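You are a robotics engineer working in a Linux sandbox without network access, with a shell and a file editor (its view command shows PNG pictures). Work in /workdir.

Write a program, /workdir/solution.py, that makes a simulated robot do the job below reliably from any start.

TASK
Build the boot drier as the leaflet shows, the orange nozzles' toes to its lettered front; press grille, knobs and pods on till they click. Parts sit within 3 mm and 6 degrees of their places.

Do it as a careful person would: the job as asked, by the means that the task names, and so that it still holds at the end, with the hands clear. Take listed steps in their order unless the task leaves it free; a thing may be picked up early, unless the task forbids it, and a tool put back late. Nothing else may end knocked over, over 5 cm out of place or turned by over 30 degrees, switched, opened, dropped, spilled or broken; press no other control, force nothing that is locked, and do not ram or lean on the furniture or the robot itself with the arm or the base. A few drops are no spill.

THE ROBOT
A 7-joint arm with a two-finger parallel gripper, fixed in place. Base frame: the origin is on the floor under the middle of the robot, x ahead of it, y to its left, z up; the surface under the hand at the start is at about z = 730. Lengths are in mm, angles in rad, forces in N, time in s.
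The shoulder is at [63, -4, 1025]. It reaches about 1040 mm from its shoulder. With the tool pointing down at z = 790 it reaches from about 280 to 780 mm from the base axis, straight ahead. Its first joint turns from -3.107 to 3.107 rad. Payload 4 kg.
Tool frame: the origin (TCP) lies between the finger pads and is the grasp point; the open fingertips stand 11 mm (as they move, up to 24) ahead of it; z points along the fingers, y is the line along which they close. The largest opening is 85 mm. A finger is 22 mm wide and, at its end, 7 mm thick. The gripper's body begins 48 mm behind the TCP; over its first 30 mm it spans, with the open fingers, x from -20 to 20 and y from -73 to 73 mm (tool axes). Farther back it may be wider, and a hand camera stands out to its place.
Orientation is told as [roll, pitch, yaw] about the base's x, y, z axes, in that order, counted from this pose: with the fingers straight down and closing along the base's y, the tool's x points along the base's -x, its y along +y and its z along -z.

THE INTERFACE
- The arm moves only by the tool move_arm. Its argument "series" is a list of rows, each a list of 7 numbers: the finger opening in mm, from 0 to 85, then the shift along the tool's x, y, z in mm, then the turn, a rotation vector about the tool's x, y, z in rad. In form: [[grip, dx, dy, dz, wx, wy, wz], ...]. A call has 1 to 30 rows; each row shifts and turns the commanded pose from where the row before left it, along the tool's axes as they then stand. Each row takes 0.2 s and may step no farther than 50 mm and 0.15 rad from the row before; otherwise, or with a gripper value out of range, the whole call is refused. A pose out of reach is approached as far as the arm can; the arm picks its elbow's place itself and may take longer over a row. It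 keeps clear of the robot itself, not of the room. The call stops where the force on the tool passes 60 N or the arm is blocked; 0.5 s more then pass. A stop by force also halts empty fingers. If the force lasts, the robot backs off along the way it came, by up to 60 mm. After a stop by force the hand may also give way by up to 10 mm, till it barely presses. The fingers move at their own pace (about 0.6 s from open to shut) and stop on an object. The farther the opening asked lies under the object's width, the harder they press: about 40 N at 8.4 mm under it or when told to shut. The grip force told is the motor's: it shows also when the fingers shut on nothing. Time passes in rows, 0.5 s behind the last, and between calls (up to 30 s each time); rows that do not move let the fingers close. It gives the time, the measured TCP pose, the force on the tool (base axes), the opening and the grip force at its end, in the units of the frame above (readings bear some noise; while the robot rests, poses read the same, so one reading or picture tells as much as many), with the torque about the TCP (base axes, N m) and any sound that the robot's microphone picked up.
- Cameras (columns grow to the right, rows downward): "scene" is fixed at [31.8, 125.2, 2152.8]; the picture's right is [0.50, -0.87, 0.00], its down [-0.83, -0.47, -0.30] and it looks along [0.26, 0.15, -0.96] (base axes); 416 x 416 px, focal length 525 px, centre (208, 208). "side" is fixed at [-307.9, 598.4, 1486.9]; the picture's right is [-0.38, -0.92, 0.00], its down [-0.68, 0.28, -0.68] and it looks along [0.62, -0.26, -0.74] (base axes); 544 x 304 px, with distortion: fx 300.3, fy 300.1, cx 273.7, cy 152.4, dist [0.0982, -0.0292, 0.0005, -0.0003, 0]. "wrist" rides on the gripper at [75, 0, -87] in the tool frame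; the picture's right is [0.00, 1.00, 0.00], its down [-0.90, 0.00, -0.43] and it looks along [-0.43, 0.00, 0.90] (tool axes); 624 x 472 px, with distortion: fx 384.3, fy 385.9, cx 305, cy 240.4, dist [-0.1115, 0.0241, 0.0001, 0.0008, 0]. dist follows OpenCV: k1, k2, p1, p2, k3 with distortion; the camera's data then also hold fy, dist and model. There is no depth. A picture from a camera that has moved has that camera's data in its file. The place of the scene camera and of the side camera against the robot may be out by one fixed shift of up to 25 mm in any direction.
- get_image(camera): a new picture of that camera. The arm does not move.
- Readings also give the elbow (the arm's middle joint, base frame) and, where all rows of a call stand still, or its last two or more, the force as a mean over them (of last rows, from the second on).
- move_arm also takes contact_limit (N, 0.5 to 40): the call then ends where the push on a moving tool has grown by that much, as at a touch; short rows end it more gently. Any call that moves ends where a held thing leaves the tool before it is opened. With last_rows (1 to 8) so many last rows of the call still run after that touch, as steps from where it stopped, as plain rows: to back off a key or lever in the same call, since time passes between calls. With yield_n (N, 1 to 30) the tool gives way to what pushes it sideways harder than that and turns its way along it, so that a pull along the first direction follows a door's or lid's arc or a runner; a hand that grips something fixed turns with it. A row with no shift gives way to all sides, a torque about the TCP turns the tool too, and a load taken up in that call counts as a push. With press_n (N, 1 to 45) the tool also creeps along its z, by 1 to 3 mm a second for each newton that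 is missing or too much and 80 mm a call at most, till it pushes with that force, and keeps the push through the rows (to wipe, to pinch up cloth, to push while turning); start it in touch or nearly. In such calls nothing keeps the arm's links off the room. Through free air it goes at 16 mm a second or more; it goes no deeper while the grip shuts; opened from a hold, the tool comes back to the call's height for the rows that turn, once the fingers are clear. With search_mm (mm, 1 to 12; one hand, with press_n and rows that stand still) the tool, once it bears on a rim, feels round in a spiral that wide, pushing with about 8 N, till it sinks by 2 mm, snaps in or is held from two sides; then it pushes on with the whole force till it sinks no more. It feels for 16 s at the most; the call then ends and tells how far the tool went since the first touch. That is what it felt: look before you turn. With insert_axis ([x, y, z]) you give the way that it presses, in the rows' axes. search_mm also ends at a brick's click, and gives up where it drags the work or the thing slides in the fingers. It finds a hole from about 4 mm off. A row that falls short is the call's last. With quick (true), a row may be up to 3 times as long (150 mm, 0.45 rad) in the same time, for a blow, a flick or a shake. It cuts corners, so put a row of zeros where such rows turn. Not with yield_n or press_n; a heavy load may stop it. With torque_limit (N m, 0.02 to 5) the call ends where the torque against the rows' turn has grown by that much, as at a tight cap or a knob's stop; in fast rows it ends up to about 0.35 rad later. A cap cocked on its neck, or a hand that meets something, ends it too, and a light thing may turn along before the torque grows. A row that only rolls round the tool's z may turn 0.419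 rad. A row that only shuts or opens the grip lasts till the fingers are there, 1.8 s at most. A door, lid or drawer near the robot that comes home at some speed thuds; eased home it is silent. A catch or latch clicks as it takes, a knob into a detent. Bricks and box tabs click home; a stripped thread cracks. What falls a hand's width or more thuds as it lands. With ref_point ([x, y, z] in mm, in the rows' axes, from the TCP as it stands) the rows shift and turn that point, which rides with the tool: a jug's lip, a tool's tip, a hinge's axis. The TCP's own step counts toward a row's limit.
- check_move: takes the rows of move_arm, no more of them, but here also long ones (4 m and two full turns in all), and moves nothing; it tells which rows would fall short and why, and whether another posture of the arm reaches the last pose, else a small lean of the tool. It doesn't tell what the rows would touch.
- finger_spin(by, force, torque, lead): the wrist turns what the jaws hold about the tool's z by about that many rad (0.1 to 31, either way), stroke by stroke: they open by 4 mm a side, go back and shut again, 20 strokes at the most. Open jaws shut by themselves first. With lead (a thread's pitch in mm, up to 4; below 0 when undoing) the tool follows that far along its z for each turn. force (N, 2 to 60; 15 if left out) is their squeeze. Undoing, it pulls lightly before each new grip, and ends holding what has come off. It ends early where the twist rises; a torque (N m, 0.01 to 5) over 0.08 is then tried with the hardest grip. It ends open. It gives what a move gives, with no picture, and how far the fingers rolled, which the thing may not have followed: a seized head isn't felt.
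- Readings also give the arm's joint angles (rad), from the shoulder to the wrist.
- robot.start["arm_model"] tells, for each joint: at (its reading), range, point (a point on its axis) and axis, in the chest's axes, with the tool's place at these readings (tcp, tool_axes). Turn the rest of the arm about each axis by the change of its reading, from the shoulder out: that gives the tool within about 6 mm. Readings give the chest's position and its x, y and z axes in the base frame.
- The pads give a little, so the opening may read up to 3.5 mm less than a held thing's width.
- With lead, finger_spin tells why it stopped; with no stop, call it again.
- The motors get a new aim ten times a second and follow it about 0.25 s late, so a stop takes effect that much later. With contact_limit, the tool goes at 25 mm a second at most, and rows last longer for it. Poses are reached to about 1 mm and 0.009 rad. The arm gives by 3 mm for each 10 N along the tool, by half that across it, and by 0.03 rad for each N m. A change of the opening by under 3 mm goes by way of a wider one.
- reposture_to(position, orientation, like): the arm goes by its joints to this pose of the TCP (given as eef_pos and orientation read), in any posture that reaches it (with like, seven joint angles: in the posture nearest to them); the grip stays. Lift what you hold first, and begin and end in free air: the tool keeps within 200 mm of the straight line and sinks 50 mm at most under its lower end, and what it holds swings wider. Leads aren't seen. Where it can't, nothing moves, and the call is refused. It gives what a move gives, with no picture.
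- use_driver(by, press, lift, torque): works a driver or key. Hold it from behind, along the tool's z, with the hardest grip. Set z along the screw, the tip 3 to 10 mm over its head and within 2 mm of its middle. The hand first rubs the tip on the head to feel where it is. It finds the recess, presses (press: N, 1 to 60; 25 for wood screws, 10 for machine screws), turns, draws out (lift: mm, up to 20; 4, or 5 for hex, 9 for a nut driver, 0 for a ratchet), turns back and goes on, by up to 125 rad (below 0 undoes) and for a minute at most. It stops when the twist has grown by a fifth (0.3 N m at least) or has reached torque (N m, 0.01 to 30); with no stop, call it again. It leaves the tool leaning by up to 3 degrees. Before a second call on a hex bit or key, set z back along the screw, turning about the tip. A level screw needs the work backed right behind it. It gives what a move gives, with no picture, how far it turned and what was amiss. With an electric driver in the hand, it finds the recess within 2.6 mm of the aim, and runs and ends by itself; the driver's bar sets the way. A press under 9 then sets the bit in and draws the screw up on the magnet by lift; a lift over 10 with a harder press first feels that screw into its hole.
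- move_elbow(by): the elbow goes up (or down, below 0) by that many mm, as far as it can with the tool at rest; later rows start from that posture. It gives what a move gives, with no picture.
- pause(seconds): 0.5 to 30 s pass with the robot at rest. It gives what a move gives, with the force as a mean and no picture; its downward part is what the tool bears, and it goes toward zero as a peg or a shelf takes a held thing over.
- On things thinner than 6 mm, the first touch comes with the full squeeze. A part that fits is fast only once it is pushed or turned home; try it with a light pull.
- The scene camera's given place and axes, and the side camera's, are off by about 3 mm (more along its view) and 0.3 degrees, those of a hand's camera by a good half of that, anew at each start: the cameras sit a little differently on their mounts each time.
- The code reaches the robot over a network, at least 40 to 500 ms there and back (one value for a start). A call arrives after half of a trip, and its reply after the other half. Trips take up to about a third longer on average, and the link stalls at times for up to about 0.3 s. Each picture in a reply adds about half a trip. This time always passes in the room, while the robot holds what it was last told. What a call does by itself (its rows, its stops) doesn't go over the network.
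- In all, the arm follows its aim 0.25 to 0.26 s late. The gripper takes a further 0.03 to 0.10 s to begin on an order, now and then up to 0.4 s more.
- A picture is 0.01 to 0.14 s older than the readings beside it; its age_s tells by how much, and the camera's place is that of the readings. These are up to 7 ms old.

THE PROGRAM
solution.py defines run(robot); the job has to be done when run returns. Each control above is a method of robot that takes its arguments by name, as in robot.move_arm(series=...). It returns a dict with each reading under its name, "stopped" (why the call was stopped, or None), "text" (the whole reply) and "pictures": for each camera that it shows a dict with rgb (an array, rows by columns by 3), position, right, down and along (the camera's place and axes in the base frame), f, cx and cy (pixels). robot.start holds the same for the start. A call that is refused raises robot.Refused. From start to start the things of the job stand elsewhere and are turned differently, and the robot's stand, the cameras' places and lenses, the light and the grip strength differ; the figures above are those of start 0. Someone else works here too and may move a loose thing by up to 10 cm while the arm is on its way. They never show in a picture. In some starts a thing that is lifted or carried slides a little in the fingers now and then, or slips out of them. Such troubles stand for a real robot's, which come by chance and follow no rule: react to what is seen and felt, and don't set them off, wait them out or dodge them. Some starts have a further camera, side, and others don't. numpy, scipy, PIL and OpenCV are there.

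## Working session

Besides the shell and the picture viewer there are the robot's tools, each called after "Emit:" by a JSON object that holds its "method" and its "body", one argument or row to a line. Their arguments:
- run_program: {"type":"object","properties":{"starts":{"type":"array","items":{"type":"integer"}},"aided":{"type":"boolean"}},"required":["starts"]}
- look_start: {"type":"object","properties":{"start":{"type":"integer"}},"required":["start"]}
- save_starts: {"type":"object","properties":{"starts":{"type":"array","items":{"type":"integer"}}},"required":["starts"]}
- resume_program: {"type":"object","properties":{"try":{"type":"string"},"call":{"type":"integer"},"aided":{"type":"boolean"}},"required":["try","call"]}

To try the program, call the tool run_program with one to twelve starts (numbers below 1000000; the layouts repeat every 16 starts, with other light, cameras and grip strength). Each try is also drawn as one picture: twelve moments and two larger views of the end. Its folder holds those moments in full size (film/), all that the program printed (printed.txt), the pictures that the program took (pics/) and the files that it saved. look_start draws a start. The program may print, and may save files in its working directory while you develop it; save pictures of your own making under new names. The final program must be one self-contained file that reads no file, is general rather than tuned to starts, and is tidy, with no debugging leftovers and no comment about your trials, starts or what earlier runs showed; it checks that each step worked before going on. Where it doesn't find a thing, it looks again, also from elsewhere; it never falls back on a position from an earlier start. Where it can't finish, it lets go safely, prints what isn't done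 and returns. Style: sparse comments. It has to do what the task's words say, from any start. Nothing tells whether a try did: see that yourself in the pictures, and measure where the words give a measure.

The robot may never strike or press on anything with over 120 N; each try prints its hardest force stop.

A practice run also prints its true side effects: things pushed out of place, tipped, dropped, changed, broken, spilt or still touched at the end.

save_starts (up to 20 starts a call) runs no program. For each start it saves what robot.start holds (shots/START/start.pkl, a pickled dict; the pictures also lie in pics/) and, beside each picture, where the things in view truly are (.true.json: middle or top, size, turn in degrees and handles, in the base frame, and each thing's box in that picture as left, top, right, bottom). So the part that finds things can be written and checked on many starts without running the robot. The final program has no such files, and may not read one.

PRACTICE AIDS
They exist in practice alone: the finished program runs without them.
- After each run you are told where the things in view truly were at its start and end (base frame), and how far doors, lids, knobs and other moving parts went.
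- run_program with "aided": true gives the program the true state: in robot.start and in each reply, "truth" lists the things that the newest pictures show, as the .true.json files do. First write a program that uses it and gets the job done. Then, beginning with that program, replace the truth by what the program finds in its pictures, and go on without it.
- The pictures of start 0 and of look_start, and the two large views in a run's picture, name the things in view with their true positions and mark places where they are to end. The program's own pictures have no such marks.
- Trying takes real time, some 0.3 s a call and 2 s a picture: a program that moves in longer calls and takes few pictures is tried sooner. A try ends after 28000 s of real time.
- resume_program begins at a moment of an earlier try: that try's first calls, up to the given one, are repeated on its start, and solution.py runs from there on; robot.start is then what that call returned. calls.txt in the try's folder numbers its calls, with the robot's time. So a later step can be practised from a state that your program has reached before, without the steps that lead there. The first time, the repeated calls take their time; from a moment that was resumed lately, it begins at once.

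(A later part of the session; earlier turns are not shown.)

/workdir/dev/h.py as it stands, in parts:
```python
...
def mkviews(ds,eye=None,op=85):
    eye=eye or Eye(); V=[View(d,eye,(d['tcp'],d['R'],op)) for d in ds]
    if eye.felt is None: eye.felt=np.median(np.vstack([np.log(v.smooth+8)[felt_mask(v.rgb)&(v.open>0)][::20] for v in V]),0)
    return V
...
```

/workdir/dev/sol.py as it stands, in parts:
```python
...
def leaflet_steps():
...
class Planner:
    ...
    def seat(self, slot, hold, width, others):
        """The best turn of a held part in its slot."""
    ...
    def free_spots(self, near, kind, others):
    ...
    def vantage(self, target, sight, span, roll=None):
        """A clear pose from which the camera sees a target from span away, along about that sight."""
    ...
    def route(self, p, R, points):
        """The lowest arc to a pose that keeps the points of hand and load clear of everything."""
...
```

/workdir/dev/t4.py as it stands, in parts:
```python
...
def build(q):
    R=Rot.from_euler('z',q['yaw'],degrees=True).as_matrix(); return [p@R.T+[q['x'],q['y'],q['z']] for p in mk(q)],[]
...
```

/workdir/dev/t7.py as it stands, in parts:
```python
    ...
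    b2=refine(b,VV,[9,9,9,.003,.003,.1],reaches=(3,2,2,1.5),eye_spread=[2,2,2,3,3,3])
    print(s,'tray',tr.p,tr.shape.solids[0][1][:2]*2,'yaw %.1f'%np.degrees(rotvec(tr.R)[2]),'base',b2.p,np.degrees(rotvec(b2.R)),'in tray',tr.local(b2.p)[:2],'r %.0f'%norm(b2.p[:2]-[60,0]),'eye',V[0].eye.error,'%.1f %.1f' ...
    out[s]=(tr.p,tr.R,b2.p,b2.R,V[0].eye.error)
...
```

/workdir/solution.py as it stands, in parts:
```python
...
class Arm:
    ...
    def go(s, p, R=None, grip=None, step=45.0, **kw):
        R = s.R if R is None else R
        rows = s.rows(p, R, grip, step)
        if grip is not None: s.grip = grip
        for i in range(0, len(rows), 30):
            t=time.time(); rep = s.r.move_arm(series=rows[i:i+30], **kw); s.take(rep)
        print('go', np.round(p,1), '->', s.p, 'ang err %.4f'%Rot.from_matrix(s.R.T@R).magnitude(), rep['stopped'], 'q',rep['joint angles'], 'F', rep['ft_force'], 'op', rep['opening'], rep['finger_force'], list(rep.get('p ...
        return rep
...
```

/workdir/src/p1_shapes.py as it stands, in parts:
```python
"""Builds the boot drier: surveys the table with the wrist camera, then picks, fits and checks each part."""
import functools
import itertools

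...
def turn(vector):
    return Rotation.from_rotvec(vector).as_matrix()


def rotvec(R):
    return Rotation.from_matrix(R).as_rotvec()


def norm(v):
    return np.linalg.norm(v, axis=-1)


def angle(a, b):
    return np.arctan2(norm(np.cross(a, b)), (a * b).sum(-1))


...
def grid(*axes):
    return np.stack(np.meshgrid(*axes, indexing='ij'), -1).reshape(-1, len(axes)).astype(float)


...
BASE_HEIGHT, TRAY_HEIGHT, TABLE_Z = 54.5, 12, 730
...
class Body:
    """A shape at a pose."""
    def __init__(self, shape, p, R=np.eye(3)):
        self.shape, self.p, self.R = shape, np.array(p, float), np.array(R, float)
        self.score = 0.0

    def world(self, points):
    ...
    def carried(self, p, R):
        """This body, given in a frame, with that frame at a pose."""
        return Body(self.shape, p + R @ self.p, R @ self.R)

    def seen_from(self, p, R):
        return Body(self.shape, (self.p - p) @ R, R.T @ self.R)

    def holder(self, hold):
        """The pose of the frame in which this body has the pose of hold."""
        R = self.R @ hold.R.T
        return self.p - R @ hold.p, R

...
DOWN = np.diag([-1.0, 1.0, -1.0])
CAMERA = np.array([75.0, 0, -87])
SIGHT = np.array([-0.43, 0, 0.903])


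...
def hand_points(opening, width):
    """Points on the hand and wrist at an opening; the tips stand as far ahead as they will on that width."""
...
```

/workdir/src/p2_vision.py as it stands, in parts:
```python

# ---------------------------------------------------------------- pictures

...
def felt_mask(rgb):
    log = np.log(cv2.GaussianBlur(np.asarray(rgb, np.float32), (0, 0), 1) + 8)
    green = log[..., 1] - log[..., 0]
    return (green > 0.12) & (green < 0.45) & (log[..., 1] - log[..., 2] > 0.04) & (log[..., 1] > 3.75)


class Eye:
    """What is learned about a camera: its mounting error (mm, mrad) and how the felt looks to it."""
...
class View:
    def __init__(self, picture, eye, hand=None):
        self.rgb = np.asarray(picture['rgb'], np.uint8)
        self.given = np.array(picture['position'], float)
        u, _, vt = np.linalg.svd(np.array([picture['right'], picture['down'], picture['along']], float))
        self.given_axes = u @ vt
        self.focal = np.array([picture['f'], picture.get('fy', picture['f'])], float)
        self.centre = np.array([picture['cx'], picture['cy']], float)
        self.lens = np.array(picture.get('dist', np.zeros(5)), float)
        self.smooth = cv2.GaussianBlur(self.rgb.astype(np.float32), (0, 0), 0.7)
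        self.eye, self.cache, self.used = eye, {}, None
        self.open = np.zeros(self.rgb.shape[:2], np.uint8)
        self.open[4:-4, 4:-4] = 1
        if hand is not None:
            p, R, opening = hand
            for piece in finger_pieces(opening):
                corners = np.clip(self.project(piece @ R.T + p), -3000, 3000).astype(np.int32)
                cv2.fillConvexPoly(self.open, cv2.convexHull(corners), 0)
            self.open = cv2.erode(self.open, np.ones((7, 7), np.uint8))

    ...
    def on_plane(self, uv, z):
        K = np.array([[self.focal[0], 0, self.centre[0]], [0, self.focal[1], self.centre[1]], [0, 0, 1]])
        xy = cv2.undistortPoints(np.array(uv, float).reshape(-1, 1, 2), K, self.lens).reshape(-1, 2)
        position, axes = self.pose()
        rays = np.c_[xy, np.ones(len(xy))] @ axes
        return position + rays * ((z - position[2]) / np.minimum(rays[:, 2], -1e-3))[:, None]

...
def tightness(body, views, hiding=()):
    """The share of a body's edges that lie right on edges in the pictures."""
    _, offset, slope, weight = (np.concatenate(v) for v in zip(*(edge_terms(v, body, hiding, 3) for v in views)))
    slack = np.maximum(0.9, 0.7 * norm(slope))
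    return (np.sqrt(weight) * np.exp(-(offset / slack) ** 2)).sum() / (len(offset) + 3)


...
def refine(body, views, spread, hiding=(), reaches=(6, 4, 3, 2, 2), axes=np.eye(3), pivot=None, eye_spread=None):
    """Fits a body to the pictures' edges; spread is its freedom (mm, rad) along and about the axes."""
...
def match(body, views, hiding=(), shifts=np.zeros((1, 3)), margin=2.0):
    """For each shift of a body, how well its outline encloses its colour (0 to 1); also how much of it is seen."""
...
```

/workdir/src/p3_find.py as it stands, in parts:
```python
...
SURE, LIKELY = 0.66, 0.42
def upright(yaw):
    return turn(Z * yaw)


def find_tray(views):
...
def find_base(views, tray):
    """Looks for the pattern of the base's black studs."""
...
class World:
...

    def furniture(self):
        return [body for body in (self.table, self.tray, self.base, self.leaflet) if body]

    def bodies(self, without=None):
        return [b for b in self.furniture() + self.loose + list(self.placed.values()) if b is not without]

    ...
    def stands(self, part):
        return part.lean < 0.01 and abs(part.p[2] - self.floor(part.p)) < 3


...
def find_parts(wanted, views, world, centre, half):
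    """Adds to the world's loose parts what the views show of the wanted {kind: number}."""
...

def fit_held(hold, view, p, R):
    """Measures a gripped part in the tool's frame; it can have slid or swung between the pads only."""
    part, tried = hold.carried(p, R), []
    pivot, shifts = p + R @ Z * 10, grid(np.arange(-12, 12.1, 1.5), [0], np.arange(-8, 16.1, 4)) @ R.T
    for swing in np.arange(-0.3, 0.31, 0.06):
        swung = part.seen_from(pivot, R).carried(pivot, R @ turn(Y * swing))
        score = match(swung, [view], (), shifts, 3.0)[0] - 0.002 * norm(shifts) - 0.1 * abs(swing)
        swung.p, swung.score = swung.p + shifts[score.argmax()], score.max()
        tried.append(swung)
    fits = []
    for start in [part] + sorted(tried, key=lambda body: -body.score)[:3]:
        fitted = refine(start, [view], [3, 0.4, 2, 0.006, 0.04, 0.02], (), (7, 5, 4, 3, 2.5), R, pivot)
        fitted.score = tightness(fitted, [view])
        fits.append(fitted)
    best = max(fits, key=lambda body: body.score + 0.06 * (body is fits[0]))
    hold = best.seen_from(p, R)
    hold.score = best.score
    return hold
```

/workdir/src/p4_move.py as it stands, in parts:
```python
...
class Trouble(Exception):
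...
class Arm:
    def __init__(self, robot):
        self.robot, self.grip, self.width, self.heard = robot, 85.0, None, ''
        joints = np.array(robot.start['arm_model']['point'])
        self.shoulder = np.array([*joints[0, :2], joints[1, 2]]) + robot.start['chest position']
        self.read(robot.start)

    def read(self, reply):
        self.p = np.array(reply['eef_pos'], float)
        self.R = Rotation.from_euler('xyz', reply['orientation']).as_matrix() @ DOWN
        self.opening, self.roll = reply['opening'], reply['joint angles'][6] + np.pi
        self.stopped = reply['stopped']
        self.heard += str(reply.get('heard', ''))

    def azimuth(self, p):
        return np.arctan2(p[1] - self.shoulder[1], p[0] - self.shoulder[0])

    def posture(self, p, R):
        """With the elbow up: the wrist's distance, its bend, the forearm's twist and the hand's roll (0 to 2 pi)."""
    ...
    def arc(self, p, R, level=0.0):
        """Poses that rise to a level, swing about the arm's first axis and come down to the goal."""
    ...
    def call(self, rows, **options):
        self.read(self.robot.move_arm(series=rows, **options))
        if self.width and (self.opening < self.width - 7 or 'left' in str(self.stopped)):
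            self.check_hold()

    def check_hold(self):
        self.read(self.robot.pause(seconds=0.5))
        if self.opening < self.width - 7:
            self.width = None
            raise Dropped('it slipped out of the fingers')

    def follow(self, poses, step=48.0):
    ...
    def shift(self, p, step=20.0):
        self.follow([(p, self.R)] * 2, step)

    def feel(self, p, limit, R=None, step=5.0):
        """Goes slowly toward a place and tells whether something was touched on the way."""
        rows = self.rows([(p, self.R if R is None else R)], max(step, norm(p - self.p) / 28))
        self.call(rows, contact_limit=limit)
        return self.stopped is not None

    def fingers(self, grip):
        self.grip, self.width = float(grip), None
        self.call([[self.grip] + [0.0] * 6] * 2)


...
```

```bash
cd /workdir
python - <<'E'
import re
def sub(f,a,b,n=1):
    s=open(f).read(); assert s.count(a)>=1,(f,a); open(f,'w').write(s.replace(a,b) if n==0 else s.replace(a,b,n))
sub('src/p1_shapes.py',"""CAMERA = np.array([75.0, 0, -87])
SIGHT = np.array([-0.43, 0, 0.903])
""","""CAMERA, SIGHT = np.array([75, 0, -86.6]), turn(Y * -0.4455) @ Z
CAMERA_AXES = np.array([Y, np.cross(SIGHT, Y), SIGHT])
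""")
sub('src/p2_vision.py',"def __init__(self, picture, eye, hand=None):","def __init__(self, picture, eye, opening=None):")
sub('src/p2_vision.py',"""        if hand is not None:
            p, R, opening = hand
""","""        if opening is not None:
            R = self.given_axes.T @ CAMERA_AXES
            p = self.given - R @ CAMERA
            self.hand = p, R
""")
sub('dev/h.py',"View(d,eye,(d['tcp'],d['R'],op))","View(d,eye,op)")
sub('src/p4_move.py',"""        self.robot, self.grip, self.width, self.heard = robot, 85.0, None, ''
""","""        self.robot, self.grip, self.width, self.heard = robot, 85.0, None, ''
        self.bias, self.sightings = np.zeros(3), 0
""")
sub('src/p4_move.py',"np.array(reply['eef_pos'], float)","self.bias + reply['eef_pos']")
sub('src/p4_move.py',"""    def azimuth(self, p):""","""    def agree(self, p):
        \"\"\"Learns the offset between the readings and the tool's place as the camera's data give it.\"\"\"
        self.sightings += 1
        change = (p - self.p) / min(self.sightings, 6)
        self.bias, self.p = self.bias + change, self.p + change

    def rest(self):
        self.read(self.robot.pause(seconds=0.5))

    def azimuth(self, p):""")
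sub('src/p4_move.py',"""    def check_hold(self):
        self.read(self.robot.pause(seconds=0.5))
""","""    def check_hold(self):
        self.rest()
""")
E
cat > src/p6_job.py <<'E'


# ---------------------------------------------------------------- the job

class Job:
    def __init__(self, robot):
        self.robot, self.arm, self.eye = robot, Arm(robot), Eye()
        self.steps, self.failed = leaflet_steps(), []
        self.world = self.planner = self.sector = None
        self.hold = self.held_view = None

    def todo(self):
        return [slot for slot in self.steps if self.world is None or slot not in self.world.placed]

    # ---- looking

    def look(self):
        self.arm.rest()
        view = View(self.robot.get_image(camera='wrist')['pictures']['wrist'], self.eye, self.arm.opening)
        self.arm.agree(view.hand[0])
        return view

    def go(self, p, R):
        if self.world is None:
            return self.arm.follow(self.arm.arc(p, R))
        points = hand_points(round(self.arm.width or self.arm.grip), round(self.arm.width or self.arm.grip))
        if self.hold:
            points = np.vstack([points, self.hold.world(self.hold.shape.corners)])
        self.arm.follow(self.planner.route(p, R, points))

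    def look_at(self, target, sights, span, rolls=None):
        views = []
        for sight, roll in zip(sights, rolls or itertools.repeat(None)):
            pose = self.planner.vantage(target, sight, span, roll)
            if pose:
                self.go(*pose)
                views.append(self.look())
        return views

    def find_sector(self):
        """The azimuths between which the overhead camera shows the tray's felt."""
        view = View(self.robot.get_image(camera='scene')['pictures']['scene'], Eye())
        rows, columns = np.nonzero(ndimage.binary_erosion(felt_mask(view.rgb), np.ones((3, 3))))
        if len(rows) > 500:
            offsets = view.on_plane(np.c_[columns, rows], TABLE_Z + TRAY_HEIGHT) - self.arm.shoulder
            offsets = offsets[norm(offsets[:, :2]) < 900]
            if len(offsets) > 500:
                return np.percentile(np.arctan2(offsets[:, 1], offsets[:, 0]), [0.5, 99.5]) + [0.2, -0.2]
        return self.arm.azimuth(self.arm.p) + np.array([-0.6, 0.6])

    def sweep(self, radius=560):
        azimuths, views = np.linspace(*self.sector, 5), []
        stops = [(a, np.pi / 2) for a in azimuths] + [(a, 1.5 * np.pi) for a in azimuths[::-1]]
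        for azimuth, yaw in stops if self.arm.roll < np.pi else stops[::-1]:
            p = (self.arm.shoulder + upright(azimuth) @ X * radius) * [1, 1, 0] + 1100 * Z
            self.go(p, upright(azimuth + yaw) @ turn(Y * 0.15) @ DOWN)
            views.append(self.look())
        return views

    def comb(self):
        """Closer views of the whole table."""
        views, (a, b, _) = [], self.world.tray.shape.solids[0][1]
        for y, way in ((-b - 20, 1), (0, -1), (b + 40, 1)):
            for x in np.linspace(-a - 60, a + 60, 7)[::way]:
                views += self.look_at(self.world.tray.world([x, y, 0]), [-Z], 280)
        return views

    def get_bearings(self):
        """Finds tray and base, and calibrates the camera on the base's studs."""
        views = []
        for radius in (560, 470, 640):
            self.sector = self.find_sector()
            views += self.sweep(radius)
            felt = np.vstack([np.log(v.smooth + 8)[felt_mask(v.rgb) & (v.open > 0)][::20] for v in views])
            if len(felt) < 1000:
                continue
            self.eye.felt = np.median(felt, 0)
            tray = find_tray(views)
            base = tray and find_base(views, tray)
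            if base:
                break
        else:
            raise Trouble('the base is nowhere to be seen')
        self.world = World(views, tray, base)
        self.planner = Planner(self.arm, self.world)
        close = self.look_at(base.p, [-Z] * 4, 230, [0.9, 2.4, 3.9, 5.4][::1 if self.arm.roll < np.pi else -1])
        for reaches in ((6, 4, 3), (3, 2, 2, 1.5)):
            base = refine(base, views + close, [9, 9, 5, 0.003, 0.003, 0.1], (), reaches,
                          eye_spread=[2, 2, 4, 3, 3, 3])
        self.world.level_with(base)
        self.take_stock(views + close)

    def take_stock(self, views):
        """Checks what has been fitted, and finds the parts that are still needed."""
        world = self.world
        world.loose = []
        for slot in list(world.placed)[::-1]:
            if not slot.kind.clicks and not any(other.on is slot for other in world.placed):
                self.check_slot(slot, views)
        for more in (list, self.comb):
            views = views + more()
            wanted = collections.Counter(slot.kind for slot in self.todo())
            wanted.subtract(part.shape for part in world.loose)
            find_parts(+wanted, views, world, world.tray.p, 620)
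            if len(world.loose) == len(self.todo()):
                break

    def check_slot(self, slot, views):
        pass

    def survey(self):
        views = self.sweep()
        self.take_stock(views)

    def examine(self, part):
        """Looks closely at a part that has fallen or was seen poorly."""
        axis = part.R[:, 2] * [1, 1, 0]
        heading = np.arctan2(axis[1], axis[0]) if part.lean > 0.2 else self.arm.azimuth(part.p)
        sights = [upright(heading + a) @ turn(Y * 0.65) @ -Z for a in (0, np.pi / 2, np.pi)]
        views = self.look_at(part.middle, sights, 190)
        self.world.loose.remove(part)
        found = find_parts({part.shape: 1}, views, self.world, part.middle, 70) if views else []
        if not found:
            raise Trouble(f'the {part.shape.name} is not where it was')
        found[0].examined = True
        return found[0]

    # ---- handling

    def choose(self, slot):
        """Plans the grasp of the handiest loose part for a slot."""
        world, best = self.world, (np.inf, None, None)
        parts = [part for part in world.loose if part.shape is slot.kind]
        for part in sorted(parts, key=lambda part: (not world.stands(part), norm(part.p - world.base.p))):
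            if best[0] < 9:
                break
            if not part.examined and (part.score < SURE or not world.stands(part)):
                part = self.examine(part)
            best = min(best, (*self.planner.grasp(part, slot, self.failed), part), key=lambda plan: plan[0])
        if best[1] is None:
            raise Trouble(f'no {slot.kind.name} can be reached')
        return best[1:]

    def pick(self, grasp, part):
        arm, world = self.arm, self.world
        arm.grip = grasp.opening
        self.go(*grasp.pose(grasp.back))
        seen = sight_part(grasp.part, self.look(), world, world.screens(part))
        if seen.score < LIKELY:
            raise Trouble(f'the {part.shape.name} is not where it was')
        grasp.part = seen
        p, R = grasp.pose()
        self.failed.append((p, R))
        arm.follow([grasp.pose(grasp.back)] * 2)
        for back in (16, 6, 0):
            if arm.feel(p - back * R[:, 2], 5, R if back > 6 else None):
                raise Trouble('the fingers met something on the way')
        arm.fingers(0)
        if abs(arm.opening - grasp.width + 0.7) > 3:
            raise Trouble(f'the fingers missed the {part.shape.name}')
        self.held_view = self.look()
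        self.hold, arm.width = measure_hold(grasp, self.held_view, world), arm.opening
        world.loose.remove(part)
        arm.shift(arm.p + 30 * Z)

    def held(self):
        return self.hold.carried(self.arm.p, self.arm.R)

    def hover(self, goal, height):
        """Brings the held part above a goal, and measures anew how it sits in the fingers."""
        p, R = goal.holder(self.hold)
        self.go(p + height * Z, R)
        view = self.look()
        self.hold = track_hold(self.hold, self.held_view, view)
        self.held_view = view
        return view

    def lower(self, goal, height, limit=6.0, align=False):
        """Takes the held part's foot to a height above a goal; tells whether it touched something first."""
        R = goal.holder(self.hold)[1] if align else self.arm.R
        return self.arm.feel(goal.p + height * Z - R @ self.hold.p, limit, R)

    def centre(self, goal, height):
        """Comes down in small steps to just above a height, each making up for the last one's error."""
        for above in (7, 4.5, 3, 2.2, 1.5):
            if self.lower(goal, height + above, align=above > 5):
                return
            if above < 4 and norm((self.held().p - goal.p)[:2]) < 0.3:
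                return

    def insert(self, slot, goal):
        arm, mouth = self.arm, slot.mouth - slot.seat
        view = self.hover(goal, mouth + Planner.HOVER)
        arm.heard = ''
        for ledge, stop in [(mouth, 0)] if slot.shoulder is None else [(mouth, 60), (slot.shoulder - slot.seat, 0)]:
            self.centre(goal, ledge)
            self.lower(goal, stop or -3)
            if self.held().p[2] - goal.p[2] > stop + 2.5:
                self.feel_in()
                self.lower(goal, stop or -3)
        if slot.kind.clicks and 'snap' not in arm.heard:
            arm.feel(arm.p - 6 * Z, 25, step=2)
        gap = self.held().p[2] - goal.p[2]
        if gap > 2.5 or (slot.kind.clicks and 'snap' not in arm.heard):
            raise Trouble(f'the {slot.label} did not go home')

    def feel_in(self):
        arm = self.arm
        arm.call([[arm.grip] + [0.0] * 6] * 2, press_n=10, search_mm=5, insert_axis=list(-arm.R[2]))
        arm.feel(arm.p - 3 * Z, 4)

    def let_go(self):
        arm, part = self.arm, self.held()
        arm.fingers(min(arm.width + Planner.RELEASE + 2, 85))
        self.hold = None
        behind = max(0, -((part.world(part.shape.corners) - arm.p) @ arm.R[:, 2]).min())
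        arm.shift(arm.p - arm.R[:, 2] * (behind + 42))
        return part

    def put_down(self, goal):
        self.hover(goal, 25)
        self.lower(goal, 8, 4, align=True)
        self.lower(goal, -6, 4)
        part = self.let_go()
        part.score = 0
        self.world.loose.append(part)

    def attempt(self, slot):
        grasp, part = self.choose(slot)
        self.pick(grasp, part)
        if not grasp.direct:
            return self.put_down(grasp.goal)
        self.insert(slot, grasp.goal)
        part = self.let_go()
        part = sight_placed(part, slot.body(self.world), self.look(), self.world)
        self.world.placed[slot] = part
        self.failed = []

    def recover(self):
        """Gets the hand empty and clear."""
        arm, world = self.arm, self.world
        if arm.width:
            kind = self.hold.shape
            arm.shift(arm.p + Z * max(10, world.base.p[2] + 40 - self.held().p[2]))
            spots = self.planner.free_spots(arm.p, kind, world.bodies())
            for lying in (False, True):
                goal = self.planner.rest(self.hold, round(arm.width), spots, lying, world.bodies())[1]
                if goal:
                    return self.put_down(goal)
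        self.hold = None
        arm.fingers(min(arm.opening + 14, 85))
        arm.shift(arm.p - arm.R[:, 2] * 50)

    def work(self):
        self.get_bearings()
        tries = collections.Counter()
        while self.todo():
            slot = self.todo()[0]
            tries[slot] += 1
            if tries[slot] > 5:
                raise Trouble(f'the {slot.label} could not be fitted')
            try:
                self.attempt(slot)
            except Trouble as trouble:
                print(f'{slot.label}: {trouble}')
                self.recover()
                self.arm.grip = 85.0
                self.survey()


def run(robot):
    job = Job(robot)
    try:
        job.work()
    except Trouble as trouble:
        print('Stopped:', trouble)
    left = ', '.join(slot.label for slot in job.todo())
    print(f'Not done: {left}.' if left else 'The boot drier is built.')
E
python - <<'E'
def sub(f,a,b,n=1):
    s=open(f).read(); assert s.count(a)>=1,(f,a); open(f,'w').write(s.replace(a,b) if n==0 else s.replace(a,b,n))
sub('src/p1_shapes.py',"import functools\n","import collections\nimport functools\n")
sub('src/p1_shapes.py',"        self.score = 0.0\n","        self.score, self.examined = 0.0, False\n")
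sub('src/p3_find.py',"""    def furniture(self):""","""    def level_with(self, base):
        \"\"\"Takes over a better measure of the base, on whose height all other heights hang.\"\"\"
        rise, self.base = base.p[2] - BASE_HEIGHT - self.tray.p[2], base
        for body in filter(None, (self.table, self.tray, self.leaflet)):
            body.p = body.p + rise * Z

    def furniture(self):""")
s=open('src/p3_find.py').read()
i=s.index('def fit_held')
s=s[:i]+'''def sight_part(part, view, world, screens):
    """Corrects a resting part's place from one close view."""
    shifts = grid(*[np.arange(-9, 9.1, 1.5)] * 2, [0])
    score = match(part, [view], screens, shifts)[0] - 0.004 * norm(shifts)
    seen = Body(part.shape, part.p + shifts[score.argmax()], part.R)
    spin = 1e-4 if part.shape.round and part.lean < 0.1 else 0.1
    seen = refine(seen, [view], [3, 3, 0.02, 1e-4, 1e-4, spin], screens, (4, 3, 2, 2), pivot=seen.middle)
    seen.score = match(seen, [view], screens)[0][0] * min(1, 0.45 + 0.75 * tightness(seen, [view], screens))
    return seen


def sight_placed(part, seat, view, world):
    """Measures a part that was left on its seat."""
    screens = world.screens(seat)
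    seen = Body(part.shape, [*part.p[:2], seat.p[2]], upright(rotvec(part.R)[2]))
    seen = refine(seen, [view], [1, 1, 0.02, 1e-4, 1e-4, 1e-4 if part.shape.round else 0.1], screens, (5, 3, 2, 2))
    seen.score = tightness(seen, [view], screens)
    return seen


def measure_hold(grasp, view, world):
    """The pose in the tool's frame of a resting part on which the fingers have just closed."""
    p, R = view.hand
    hold = grasp.part.seen_from(p, R)
    hold.p[1] = grasp.hold.p[1]
    level = np.cross(R[:, 1], Z) / norm(np.cross(R[:, 1], Z))
    axes = np.array([level, R[:, 1], np.cross(level, R[:, 1])]).T
    spin = 1e-4 if hold.shape.round else 0.03
    spread = [2, 0.5, 0.03, 1e-4, 1e-4, spin] if world.stands(grasp.part) else [2, 0.5, 0.3, 0.003, 0.02, 0.01]
    part = refine(hold.carried(p, R), [view], spread, (), (6, 4, 3, 2), axes, p)
    hold = part.seen_from(p, R)
    hold.score = tightness(part, [view])
    return hold


def track_hold(hold, before, after):
    return hold


'''+s[i:].rstrip()+'\n'
open('src/p3_find.py','w').write(s)
E
cat > dev/dbg.py <<'E'


# ======================= DEV ONLY =======================
import pickle, time, sys, traceback
np.set_printoptions(precision=2, suppress=True, linewidth=200)
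LOG, REC, ST = [], [], dict(n=0, t=0.0, rep=None)
def log(*a):
    LOG.append('%d %.0fs ' % (ST['n'], ST['t']) + ' '.join(str(x) for x in a))
def bd(b): return None if b is None else dict(kind=getattr(b.shape, 'name', 'x'), p=b.p.copy(), R=b.R.copy(), score=b.score)
def fb(b): return '%s p%s lean%.1f yaw%.1f sc%.2f' % (getattr(b.shape, 'name', ''), b.p.round(1), np.degrees(b.lean), np.degrees(np.arctan2(b.R[1, 0], b.R[0, 0])), b.score)
class Spy:
    def __init__(s, r): s.r, s.start, s.Refused = r, r.start, r.Refused
    def __getattr__(s, name):
        def f(**kw):
            rep = getattr(s.r, name)(**kw); ST['n'] += 1; ST['t'] = rep.get('t', ST['t']); ST['rep'] = rep
            if name == 'move_arm':
                o = {k: v for k, v in kw.items() if k != 'series'}
                if rep['stopped'] or rep.get('heard') or 'press_n' in o:
                    log('   .', o, rep['eef_pos'], 'F', rep['ft_force'], 'op', rep['opening'], rep.get('heard', ''), (rep['stopped'] or '')[:110], rep['text'][:600].replace('\n', '|') if 'press_n' in o else '')
            return rep
        return f
def wrapm(cls, name, after=None, before=None):
    old = getattr(cls, name) if isinstance(cls, type) else cls[name]
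    def new(*a, **k):
        if before: before(*a, **k)
        r = old(*a, **k)
        if after: after(r, *a, **k)
        return r
    if isinstance(cls, type): setattr(cls, name, new)
    else: cls[name] = new
def _look(v, job):
    fr = [f.name for f in traceback.extract_stack() if f.name not in ('new', '_look', 'run', 'work', '_run')][-3:]
    w = job.world; v.n = ST['n']
    REC.append(dict(n=ST['n'], tag='/'.join(fr), opening=job.arm.opening, read=(job.arm.p - job.arm.bias, job.arm.R.copy()), hand=v.hand, hold=bd(job.hold), truth=ST['rep'].get('truth'),
                    error=job.eye.error.copy(), felt=job.eye.felt, slot=job.todo()[0].label if job.todo() else None,
                    base=w and bd(w.base), tray=w and bd(w.tray), loose=w and [bd(b) for b in w.loose], placed=w and {s.label: bd(b) for s, b in w.placed.items()}))
wrapm(Job, 'look', _look)
G = globals()
wrapm(Job, 'get_bearings', lambda r, j: log('bearings eye', j.eye.error, 'bias', j.arm.bias, 'base', fb(j.world.base)))
wrapm(Job, 'take_stock', lambda r, j, *a: log('stock', len(j.world.loose), 'of', len(j.todo()), [fb(p) for p in j.world.loose if p.score < 0.66 or not j.world.stands(p)]))
wrapm(Job, 'attempt', None, lambda j, s: log('==', s.label))
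wrapm(Job, 'examine', lambda r, j, p: log(' examine', fb(p), '->', fb(r)))
wrapm(Job, 'choose', lambda r, j, s: log(' plan', fb(r[1]), 'tilt%.0f beta%.0f' % (np.degrees(angle(r[0].pose()[1][:, 2], -Z)), np.degrees(angle(r[0].hold.R[:, 2], -Z))), 'op', r[0].opening, 'roll%.1f' % j.arm.posture(*r[0].pose())[3], '' if r[0].direct else 'VIA ' + fb(r[0].goal)))
wrapm(G, 'sight_part', lambda r, p, *a: log(' sight d', (r.p - p.p).round(1), 'sc%.2f' % r.score))
wrapm(G, 'measure_hold', lambda r, g, v, w: log(' hold', r.p.round(2), 'vs plan', (r.p - g.hold.p).round(2), 'vs seen', (r.p - g.part.seen_from(*v.hand).p).round(2), 'rot', np.degrees(rotvec(r.R @ g.hold.R.T)).round(1), 'sc%.2f' % r.score))
wrapm(G, 'track_hold', lambda r, h, *a: log(' track d', (r.p - h.p).round(2), 'rot', np.degrees(rotvec(r.R @ h.R.T)).round(1), 'sc%.2f' % r.score))
wrapm(G, 'sight_placed', lambda r, p, s, *a: log(' placed vs held', (r.p - p.p).round(2), 'vs seat', (r.p - s.p).round(2), 'sc%.2f' % r.score, '' if r.shape.round else 'yaw %.1f' % np.degrees(rotvec(r.R @ s.R.T)[2])))
def _lower(r, j, goal, h, *a, **k):
    ST.setdefault('low', []).append('%s%s' % ((j.held().p - goal.p).round(1), '!' if r else ''))
    if r or h < 0: log(' low', ' '.join(ST.pop('low')), 'lean%.1f' % np.degrees(angle(j.held().R[:, 2], goal.R[:, 2])))
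wrapm(Job, 'lower', _lower)
_run = run
def run(robot):
    global print
    say = print
    def print(*a): log('PRINT', *a); say('[%d]' % ST['n'], *a)
    t0 = time.process_time()
    try:
        _run(Spy(robot))
    except Exception:
        log(traceback.format_exc()); say(traceback.format_exc()[-700:])
    say('calls', ST['n'], 'sim %.0f' % ST['t'], 'cpu %.0f' % (time.process_time() - t0))
    open('log.txt', 'w').write('\n'.join(LOG) + '\n'); pickle.dump(REC, open('rec.pkl', 'wb'))
E
cat > dev/build.py <<'E'
import glob,sys
src=''.join(open(f).read() for f in sorted(glob.glob('/workdir/src/p[0-9]*.py')))
if 'final' not in sys.argv: src+=open('/workdir/dev/dbg.py').read()
for a in sys.argv[1:]:
    if a.endswith('.py'): src+=open(a).read()
open('/workdir/solution.py','w').write(src)
compile(src,'s','exec'); print(len(src.splitlines()),'lines')
E
cp solution.py dev/old_survey.py; python dev/build.py; python -m pyflakes solution.py 2>&1 | head
```

```text
1488 lines
python3.13: No module named pyflakes
```

Emit:
{"method": "run_program", "body": {
  "starts": [0,2,4,6],
  "aided": true
}}

```text
start 0: the program ran to its end; ended at 1109 s after 660 calls; force stops 0; side effects: none; picture: runs/009_start0/film.png
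truly, at the start (base frame, mm): black riser pipe middle [256.0, 576.0, 789.0], turned 63.0 degrees; drip cup middle [117.0, 449.0, 750.0], turned -45.0 degrees; black riser pipe middle [202.0, 408.0, 789.0], turned -126.0 degrees; drip cup middle [18.0, 548.0, 750.0], turned -45.0 degrees; grey extension pipe middle [249.0, 686.0, 779.0], turned -45.0 degrees; boot nozzle middle [103.0, 642.0, 775.0], turned -45.0 degrees; cone nozzle middle [190.0, 622.0, 783.0], turned -45.0 degrees; black riser pipe middle [663.0, 304.0, 789.0], turned -65.0 degrees; drip cup middle [403.0, 110.0, 750.0], turned -11.0 degrees; black riser pipe middle [762.0, 298.0, 777.0], turned -171.0 degrees; drip cup middle [532.0, 62.0, 750.0], turned -115.0 degrees; grey extension pipe middle [370.0, 291.0, 779.0], turned -100.0 degrees; boot nozzle middle [650.0, 96.0, 775.0], turned -45.0 degrees; cone nozzle middle [629.0, 183.0, 783.0], turned -45.0 degrees; air filter middle [175.0, 513.0, 751.0], turned -45.0 degrees; scent pod middle [260.0, 348.0, 758.0], turned -124.0 degrees
truly, at the end (base frame, mm): black riser pipe middle [511.0, 405.0, 844.0], turned -124.0 degrees; drip cup middle [510.0, 405.0, 831.0], turned 113.0 degrees; black riser pipe middle [412.0, 504.0, 844.0], turned 35.0 degrees; drip cup middle [491.0, 293.0, 831.0], turned 82.0 degrees; grey extension pipe middle [511.0, 405.0, 909.0], turned 18.0 degrees; boot nozzle middle [503.0, 397.0, 960.0], turned -45.0 degrees; cone nozzle middle [492.0, 294.0, 913.0], turned 68.0 degrees; black riser pipe middle [301.0, 484.0, 844.0], turned 138.0 degrees; drip cup middle [412.0, 504.0, 831.0], turned -175.0 degrees; black riser pipe middle [491.0, 294.0, 844.0], turned -58.0 degrees; drip cup middle [301.0, 485.0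, 831.0], turned 110.0 degrees; grey extension pipe middle [412.0, 504.0, 909.0], turned 88.0 degrees; boot nozzle middle [403.0, 495.0, 960.0], turned -45.0 degrees; cone nozzle middle [302.0, 484.0, 913.0], turned 157.0 degrees; air filter middle [427.0, 421.0, 806.0], turned 37.0 degrees; scent pod middle [364.0, 562.0, 813.0], turned 72.0 degrees
[90] red knob: the red knob did not go home
[507] right extension: the extension is not where it was
[660] The boot drier is built.
calls 660 sim 1108 cpu 36

start 2: the program ran to its end; ended at 1333 s after 705 calls; force stops 0; side effects: none; picture: runs/009_start2/film.png
truly, at the start (base frame, mm): black riser pipe middle [290.0, 573.0, 789.0], turned -40.0 degrees; drip cup middle [176.0, 342.0, 750.0], turned 161.0 degrees; black riser pipe middle [235.0, 700.0, 789.0], turned -45.0 degrees; drip cup middle [53.0, 513.0, 750.0], turned -45.0 degrees; grey extension pipe middle [276.0, 390.0, 779.0], turned 138.0 degrees; boot nozzle middle [138.0, 607.0, 775.0], turned -45.0 degrees; cone nozzle middle [226.0, 586.0, 783.0], turned -45.0 degrees; black riser pipe middle [530.0, 86.0, 789.0], turned 115.0 degrees; drip cup middle [648.0, -95.0, 738.0], turned 127.0 degrees; black riser pipe middle [504.0, 6.0, 789.0], turned -170.0 degrees; drip cup middle [561.0, 164.0, 750.0], turned -140.0 degrees; grey extension pipe middle [452.0, 100.0, 779.0], turned 98.0 degrees; boot nozzle middle [714.0, 160.0, 775.0], turned -49.0 degrees; cone nozzle middle [634.0, 203.0, 783.0], turned -173.0 degrees; air filter middle [266.0, 305.0, 751.0], turned 106.0 degrees; scent pod middle [146.0, 407.0, 758.0], turned 136.0 degrees
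truly, at the end (base frame, mm): black riser pipe middle [546.0, 370.0, 844.0], turned 141.0 degrees; drip cup middle [546.0, 371.0, 831.0], turned -38.0 degrees; black riser pipe middle [527.0, 258.0, 844.0], turned 28.0 degrees; drip cup middle [336.0, 449.0, 831.0], turned 157.0 degrees; grey extension pipe middle [276.0, 390.0, 779.0], turned 138.0 degrees; boot nozzle middle [138.0, 607.0, 775.0], turned -45.0 degrees; cone nozzle middle [226.0, 586.0, 783.0], turned -45.0 degrees; black riser pipe middle [446.0, 469.0, 844.0], turned 92.0 degrees; drip cup middle [645.0, -82.0, 751.0], turned 117.0 degrees; black riser pipe middle [336.0, 448.0, 844.0], turned 63.0 degrees; drip cup middle [447.0, 469.0, 831.0], turned -177.0 degrees; grey extension pipe middle [452.0, 100.0, 779.0], turned 98.0 degrees; boot nozzle middle [714.0, 160.0, 775.0], turned -49.0 degrees; cone nozzle middle [634.0, 203.0, 783.0], turned -173.0 degrees; air filter middle [463.0, 385.0, 806.0], turned 107.0 degrees; scent pod middle [604.0, 322.0, 813.0], turned 167.0 degrees
[142] left pod: the left pod did not go home
[205] left pod: the left pod did not go home
[287] right pod: the right pod did not go home
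[398] rear left riser: the rear left riser did not go home
[484] rear right riser: the rear right riser did not go home
[702] front right cup: no clear way
[705] Stopped: it slipped out of the fingers
[705] Not done: front right cup, left extension, right extension, left cone, right cone, left boot, right boot.
calls 705 sim 1332 cpu 70

start 4: the program ran to its end; ended at 1024 s after 647 calls; force stops 0; side effects: none; picture: runs/009_start4/film.png
truly, at the start (base frame, mm): black riser pipe middle [334.0, 672.0, 789.0], turned -45.0 degrees; drip cup middle [230.0, 450.0, 750.0], turned -144.0 degrees; black riser pipe middle [235.0, 771.0, 789.0], turned -45.0 degrees; drip cup middle [53.0, 583.0, 750.0], turned -45.0 degrees; grey extension pipe middle [284.0, 721.0, 779.0], turned -45.0 degrees; boot nozzle middle [138.0, 678.0, 775.0], turned -45.0 degrees; cone nozzle middle [226.0, 657.0, 783.0], turned -45.0 degrees; black riser pipe middle [531.0, 148.0, 789.0], turned 138.0 degrees; drip cup middle [444.0, 263.0, 750.0], turned 41.0 degrees; black riser pipe middle [558.0, 224.0, 789.0], turned 161.0 degrees; drip cup middle [559.0, 73.0, 750.0], turned 77.0 degrees; grey extension pipe middle [670.0, 202.0, 779.0], turned -64.0 degrees; boot nozzle middle [685.0, 131.0, 775.0], turned -45.0 degrees; cone nozzle middle [622.0, 260.0, 783.0], turned 162.0 degrees; air filter middle [337.0, 379.0, 751.0], turned 22.0 degrees; scent pod middle [168.0, 419.0, 758.0], turned -162.0 degrees
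truly, at the end (base frame, mm): black riser pipe middle [547.0, 440.0, 844.0], turned 44.0 degrees; drip cup middle [547.0, 441.0, 831.0], turned 12.0 degrees; black riser pipe middle [526.0, 329.0, 844.0], turned -7.0 degrees; drip cup middle [526.0, 329.0, 831.0], turned 89.0 degrees; grey extension pipe middle [448.0, 539.0, 909.0], turned -173.0 degrees; boot nozzle middle [538.0, 432.0, 960.0], turned -45.0 degrees; cone nozzle middle [527.0, 329.0, 913.0], turned 52.0 degrees; black riser pipe middle [336.0, 519.0, 844.0], turned -20.0 degrees; drip cup middle [448.0, 539.0, 831.0], turned 79.0 degrees; black riser pipe middle [448.0, 539.0, 844.0], turned 19.0 degrees; drip cup middle [337.0, 519.0, 831.0], turned -66.0 degrees; grey extension pipe middle [547.0, 441.0, 909.0], turned 138.0 degrees; boot nozzle middle [441.0, 531.0, 960.0], turned -45.0 degrees; cone nozzle middle [337.0, 519.0, 913.0], turned 28.0 degrees; air filter middle [463.0, 457.0, 806.0], turned 1.0 degrees; scent pod middle [399.0, 597.0, 813.0], turned 3.0 degrees
[106] filter: it slipped out of the fingers
[585] right boot: the right boot did not go home
[647] The boot drier is built.
calls 647 sim 1024 cpu 35

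start 6: the program ran to its end; ended at 583 s after 351 calls; force stops 0; side effects: none; picture: runs/009_start6/film.png
truly, at the start (base frame, mm): black riser pipe middle [334.0, 601.0, 789.0], turned -45.0 degrees; drip cup middle [188.0, 412.0, 750.0], turned -158.0 degrees; black riser pipe middle [235.0, 700.0, 789.0], turned -45.0 degrees; drip cup middle [53.0, 513.0, 750.0], turned -45.0 degrees; grey extension pipe middle [266.0, 528.0, 779.0], turned 37.0 degrees; boot nozzle middle [138.0, 607.0, 775.0], turned -45.0 degrees; cone nozzle middle [226.0, 586.0, 783.0], turned -45.0 degrees; black riser pipe middle [757.0, 137.0, 789.0], turned -21.0 degrees; drip cup middle [337.0, 212.0, 750.0], turned -164.0 degrees; black riser pipe middle [503.0, 100.0, 789.0], turned -57.0 degrees; drip cup middle [561.0, 62.0, 750.0], turned 140.0 degrees; grey extension pipe middle [846.0, 107.0, 767.0], turned -6.0 degrees; boot nozzle middle [747.0, 27.0, 763.0], turned -124.0 degrees; cone nozzle middle [689.0, 111.0, 783.0], turned -94.0 degrees; air filter middle [231.0, 477.0, 751.0], turned 83.0 degrees; scent pod middle [252.0, 360.0, 758.0], turned 50.0 degrees
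truly, at the end (base frame, mm): black riser pipe middle [334.0, 601.0, 789.0], turned -45.0 degrees; drip cup middle [188.0, 412.0, 750.0], turned -158.0 degrees; black riser pipe middle [235.0, 700.0, 789.0], turned -45.0 degrees; drip cup middle [53.0, 513.0, 750.0], turned -45.0 degrees; grey extension pipe middle [266.0, 528.0, 779.0], turned 37.0 degrees; boot nozzle middle [138.0, 607.0, 775.0], turned -45.0 degrees; cone nozzle middle [226.0, 586.0, 783.0], turned -45.0 degrees; black riser pipe middle [757.0, 137.0, 789.0], turned -21.0 degrees; drip cup middle [337.0, 212.0, 750.0], turned -163.0 degrees; black riser pipe middle [503.0, 100.0, 789.0], turned -57.0 degrees; drip cup middle [561.0, 62.0, 750.0], turned 140.0 degrees; grey extension pipe middle [846.0, 107.0, 767.0], turned -6.0 degrees; boot nozzle middle [747.0, 27.0, 763.0], turned -124.0 degrees; cone nozzle middle [689.0, 111.0, 783.0], turned -94.0 degrees; air filter middle [231.0, 477.0, 751.0], turned 83.0 degrees; scent pod middle [252.0, 360.0, 758.0], turned 50.0 degrees
[66] blue knob: the blue knob did not go home
[127] blue knob: the blue knob did not go home
[189] blue knob: the blue knob did not go home
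[251] blue knob: the blue knob did not go home
[313] blue knob: the blue knob did not go home
[351] Stopped: the blue knob could not be fitted
[351] Not done: blue knob, red knob, filter, left pod, right pod, grille, rear left riser, rear right riser, front left riser, front right riser, rear left cup, rear right cup, front left cup, front right cup, left extension, right extension, left cone, right cone, left boot, right boot.
calls 351 sim 582 cpu 43
```

```bash
cd /workdir; cut -c1-330 runs/009_start6/log.txt | head -40; for s in 0 2 4; do grep bearings runs/009_start$s/log.txt; done
```

```text
43 68s stock 20 of 20 ['pod p[433.7 139.6 737.3] lean0.0 yaw0.0 sc0.66', 'pod p[251.7 358.2 737.4] lean0.0 yaw-0.0 sc0.66']
43 68s bearings eye [ 0.75  2.8   3.5  -0.04  1.45 -0.04] bias [ 0.35 -1.21 -0.32] base  p[463.2 384.  791.8] lean0.1 yaw-45.0 sc0.00
43 68s == blue knob
43 68s  plan blue knob p[442.8  57.1 737.3] lean0.0 yaw-0.0 sc0.85 tilt0 beta0 op 46 roll4.0 
46 83s  sight d [-0.3 -0.8 -0. ] sc1.00
53 94s  hold [-2.55 -0.05 28.45] vs plan [-2.55 -0.05  0.57] vs seen [-1.83 -0.79  0.  ] rot [0.1 0.1 0.1] sc0.69
57 100s  track d [0. 0. 0.] rot [0. 0. 0.] sc0.69
62 106s    . {'contact_limit': 6.0} [455.7, 313.1, 831.9] F [-0.1, 0.3, 1.5] op 28.1  stopped in row 3: the force on the tool changed by as much as was asked; the commanded pose now lies on the ro 
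62 106s  low [-1.3 -1.1 19.2] [-0.  -0.7 16.8] [-0.1  0.3 15.8] [-0.   0.  14.9] [-0.   0.2 11.3]! lean0.1
63 111s    . {'press_n': 10, 'search_mm': 5, 'insert_axis': [np.float64(0.002999995500002025), np.float64(-0.0019999896666796834), np.float64(0.9999935000130415)]} [455.7, 309.9, 821.1] F [1.8, -0.6, 0.6] op 28.1  stopped in row 2: it sank and bears again, or is held from two sides; the commanded pose is now the measured o t: 11
64 112s    . {'contact_limit': 4} [455.8, 309.9, 821.1] F [0.3, 0.1, 1.5] op 27.6  stopped in row 1: the force on the tool changed by as much as was asked; the commanded pose now lies on the ro 
65 113s    . {'contact_limit': 6.0} [455.9, 310.0, 821.2] F [0.6, 1.5, 1.3] op 27.6  stopped in row 1: the force on the tool changed by as much as was asked; the commanded pose now lies on the ro 
65 113s  low [ 0.2 -2.8  0.6]! lean0.1
66 115s PRINT blue knob: the blue knob did not go home
70 124s  track d [0. 0. 0.] rot [0. 0. 0.] sc0.69
72 127s    . {'contact_limit': 4} [323.0, 307.3, 765.8] F [-0.4, -0.7, 0.3] op 27.6  stopped in row 3: the force on the tool changed by as much as was asked; the commanded pose now lies on the ro 
72 127s  low [0.7 0.6 6.8] [ 0.2  0.7 -0.3]! lean0.1
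104 173s stock 20 of 20 ['pod p[433.8 139.7 737.3] lean0.0 yaw0.0 sc0.65']
104 173s == blue knob
104 173s  plan blue knob p[323.1 305.  737.3] lean0.0 yaw-0.0 sc0.93 tilt0 beta0 op 46 roll3.6 
107 185s  sight d [ 0.  -0.9 -0. ] sc0.98
114 195s  hold [-2.17 -0.15 27.99] vs plan [-2.17 -0.15  0.1 ] vs seen [-1.33 -0.25  0.  ] rot [-0.3  0.   0.1] sc0.64
118 201s  track d [0. 0. 0.] rot [0. 0. 0.] sc0.64
123 207s    . {'contact_limit': 6.0} [456.1, 312.9, 832.1] F [0.6, -0.4, 0.0] op 27.5  stopped in row 2: the force on the tool changed by as much as was asked; the commanded pose now lies on the ro 
123 207s  low [ 0.7  0.  19.3] [-0.8 -0.1 17.1] [-0.4 -0.2 15.8] [ 0.1  0.2 13.7] [ 0.1  0.5 11.8]! lean0.2
124 212s    . {'press_n': 10, 'search_mm': 5, 'insert_axis': [np.float64(-0.0019999986666669337), np.float64(0.002999989500013025), np.float64(0.9999935000130417)]} [455.7, 309.7, 821.1] F [0.4, 0.0, 2.2] op 27.5  stopped in row 2: it sank and bears again, or is held from two sides; the commanded pose is now the measured o t: 21
125 213s    . {'contact_limit': 4} [455.8, 309.8, 821.1] F [0.5, -0.1, 1.8] op 27.5  stopped in row 1: the force on the tool changed by as much as was asked; the commanded pose now lies on the ro 
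126 214s    . {'contact_limit': 6.0} [456.0, 310.0, 821.2] F [-0.7, -0.9, 2.2] op 27.5  stopped in row 1: the force on the tool changed by as much as was asked; the commanded pose now lies on the ro 
126 214s  low [ 0.1 -2.4  1. ]! lean0.4
127 216s PRINT blue knob: the blue knob did not go home
131 225s  track d [0. 0. 0.] rot [0. 0. 0.] sc0.64
133 228s    . {'contact_limit': 4} [322.7, 306.5, 765.9] F [0.1, 0.1, 1.0] op 27.5  stopped in row 3: the force on the tool changed by as much as was asked; the commanded pose now lies on the ro 
133 228s  low [-1.5  0.3  6.8] [ 0.3 -0.4  0.2]! lean0.1
165 274s stock 20 of 20 ['pod p[433.7 139.5 737.3] lean0.0 yaw0.0 sc0.63']
165 274s == blue knob
165 274s  plan blue knob p[321.9 304.8 737.3] lean0.0 yaw-0.0 sc0.94 tilt0 beta0 op 46 roll5.2 
168 286s  sight d [ 1.9 -0.3 -0. ] sc0.97
175 297s  hold [-2.61  0.08 28.19] vs plan [-2.61  0.08  0.3 ] vs seen [-1.84  1.04 -0.  ] rot [-0.4 -0.1  0.2] sc0.67
179 304s  track d [0. 0. 0.] rot [0. 0. 0.] sc0.67
185 311s    . {'contact_limit': 6.0} [455.5, 311.7, 832.0] F [0.5, 0.1, 0.0] op 27.6  stopped in row 3: the force on the tool changed by as much as was asked; the commanded pose now lies on the ro 
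43 70s bearings eye [ 0.5   0.74 -1.14 -0.02 -1.95  1.71] bias [-0.29  0.87  0.05] base  p[427.2 421.4 794.5] lean0.1 yaw-45.0 sc0.00
43 76s bearings eye [ 0.06  2.34  1.54 -1.68  1.16  2.61] bias [-0.35 -1.15 -0.21] base  p[462.8 384.1 793.1] lean0.1 yaw-45.0 sc0.00
43 64s bearings eye [-1.    0.17  1.7   0.05 -0.29  0.17] bias [ 0.42 -1.05 -0.13] base  p[463.6 455.1 795.3] lean0.1 yaw-45.0 sc0.00
```

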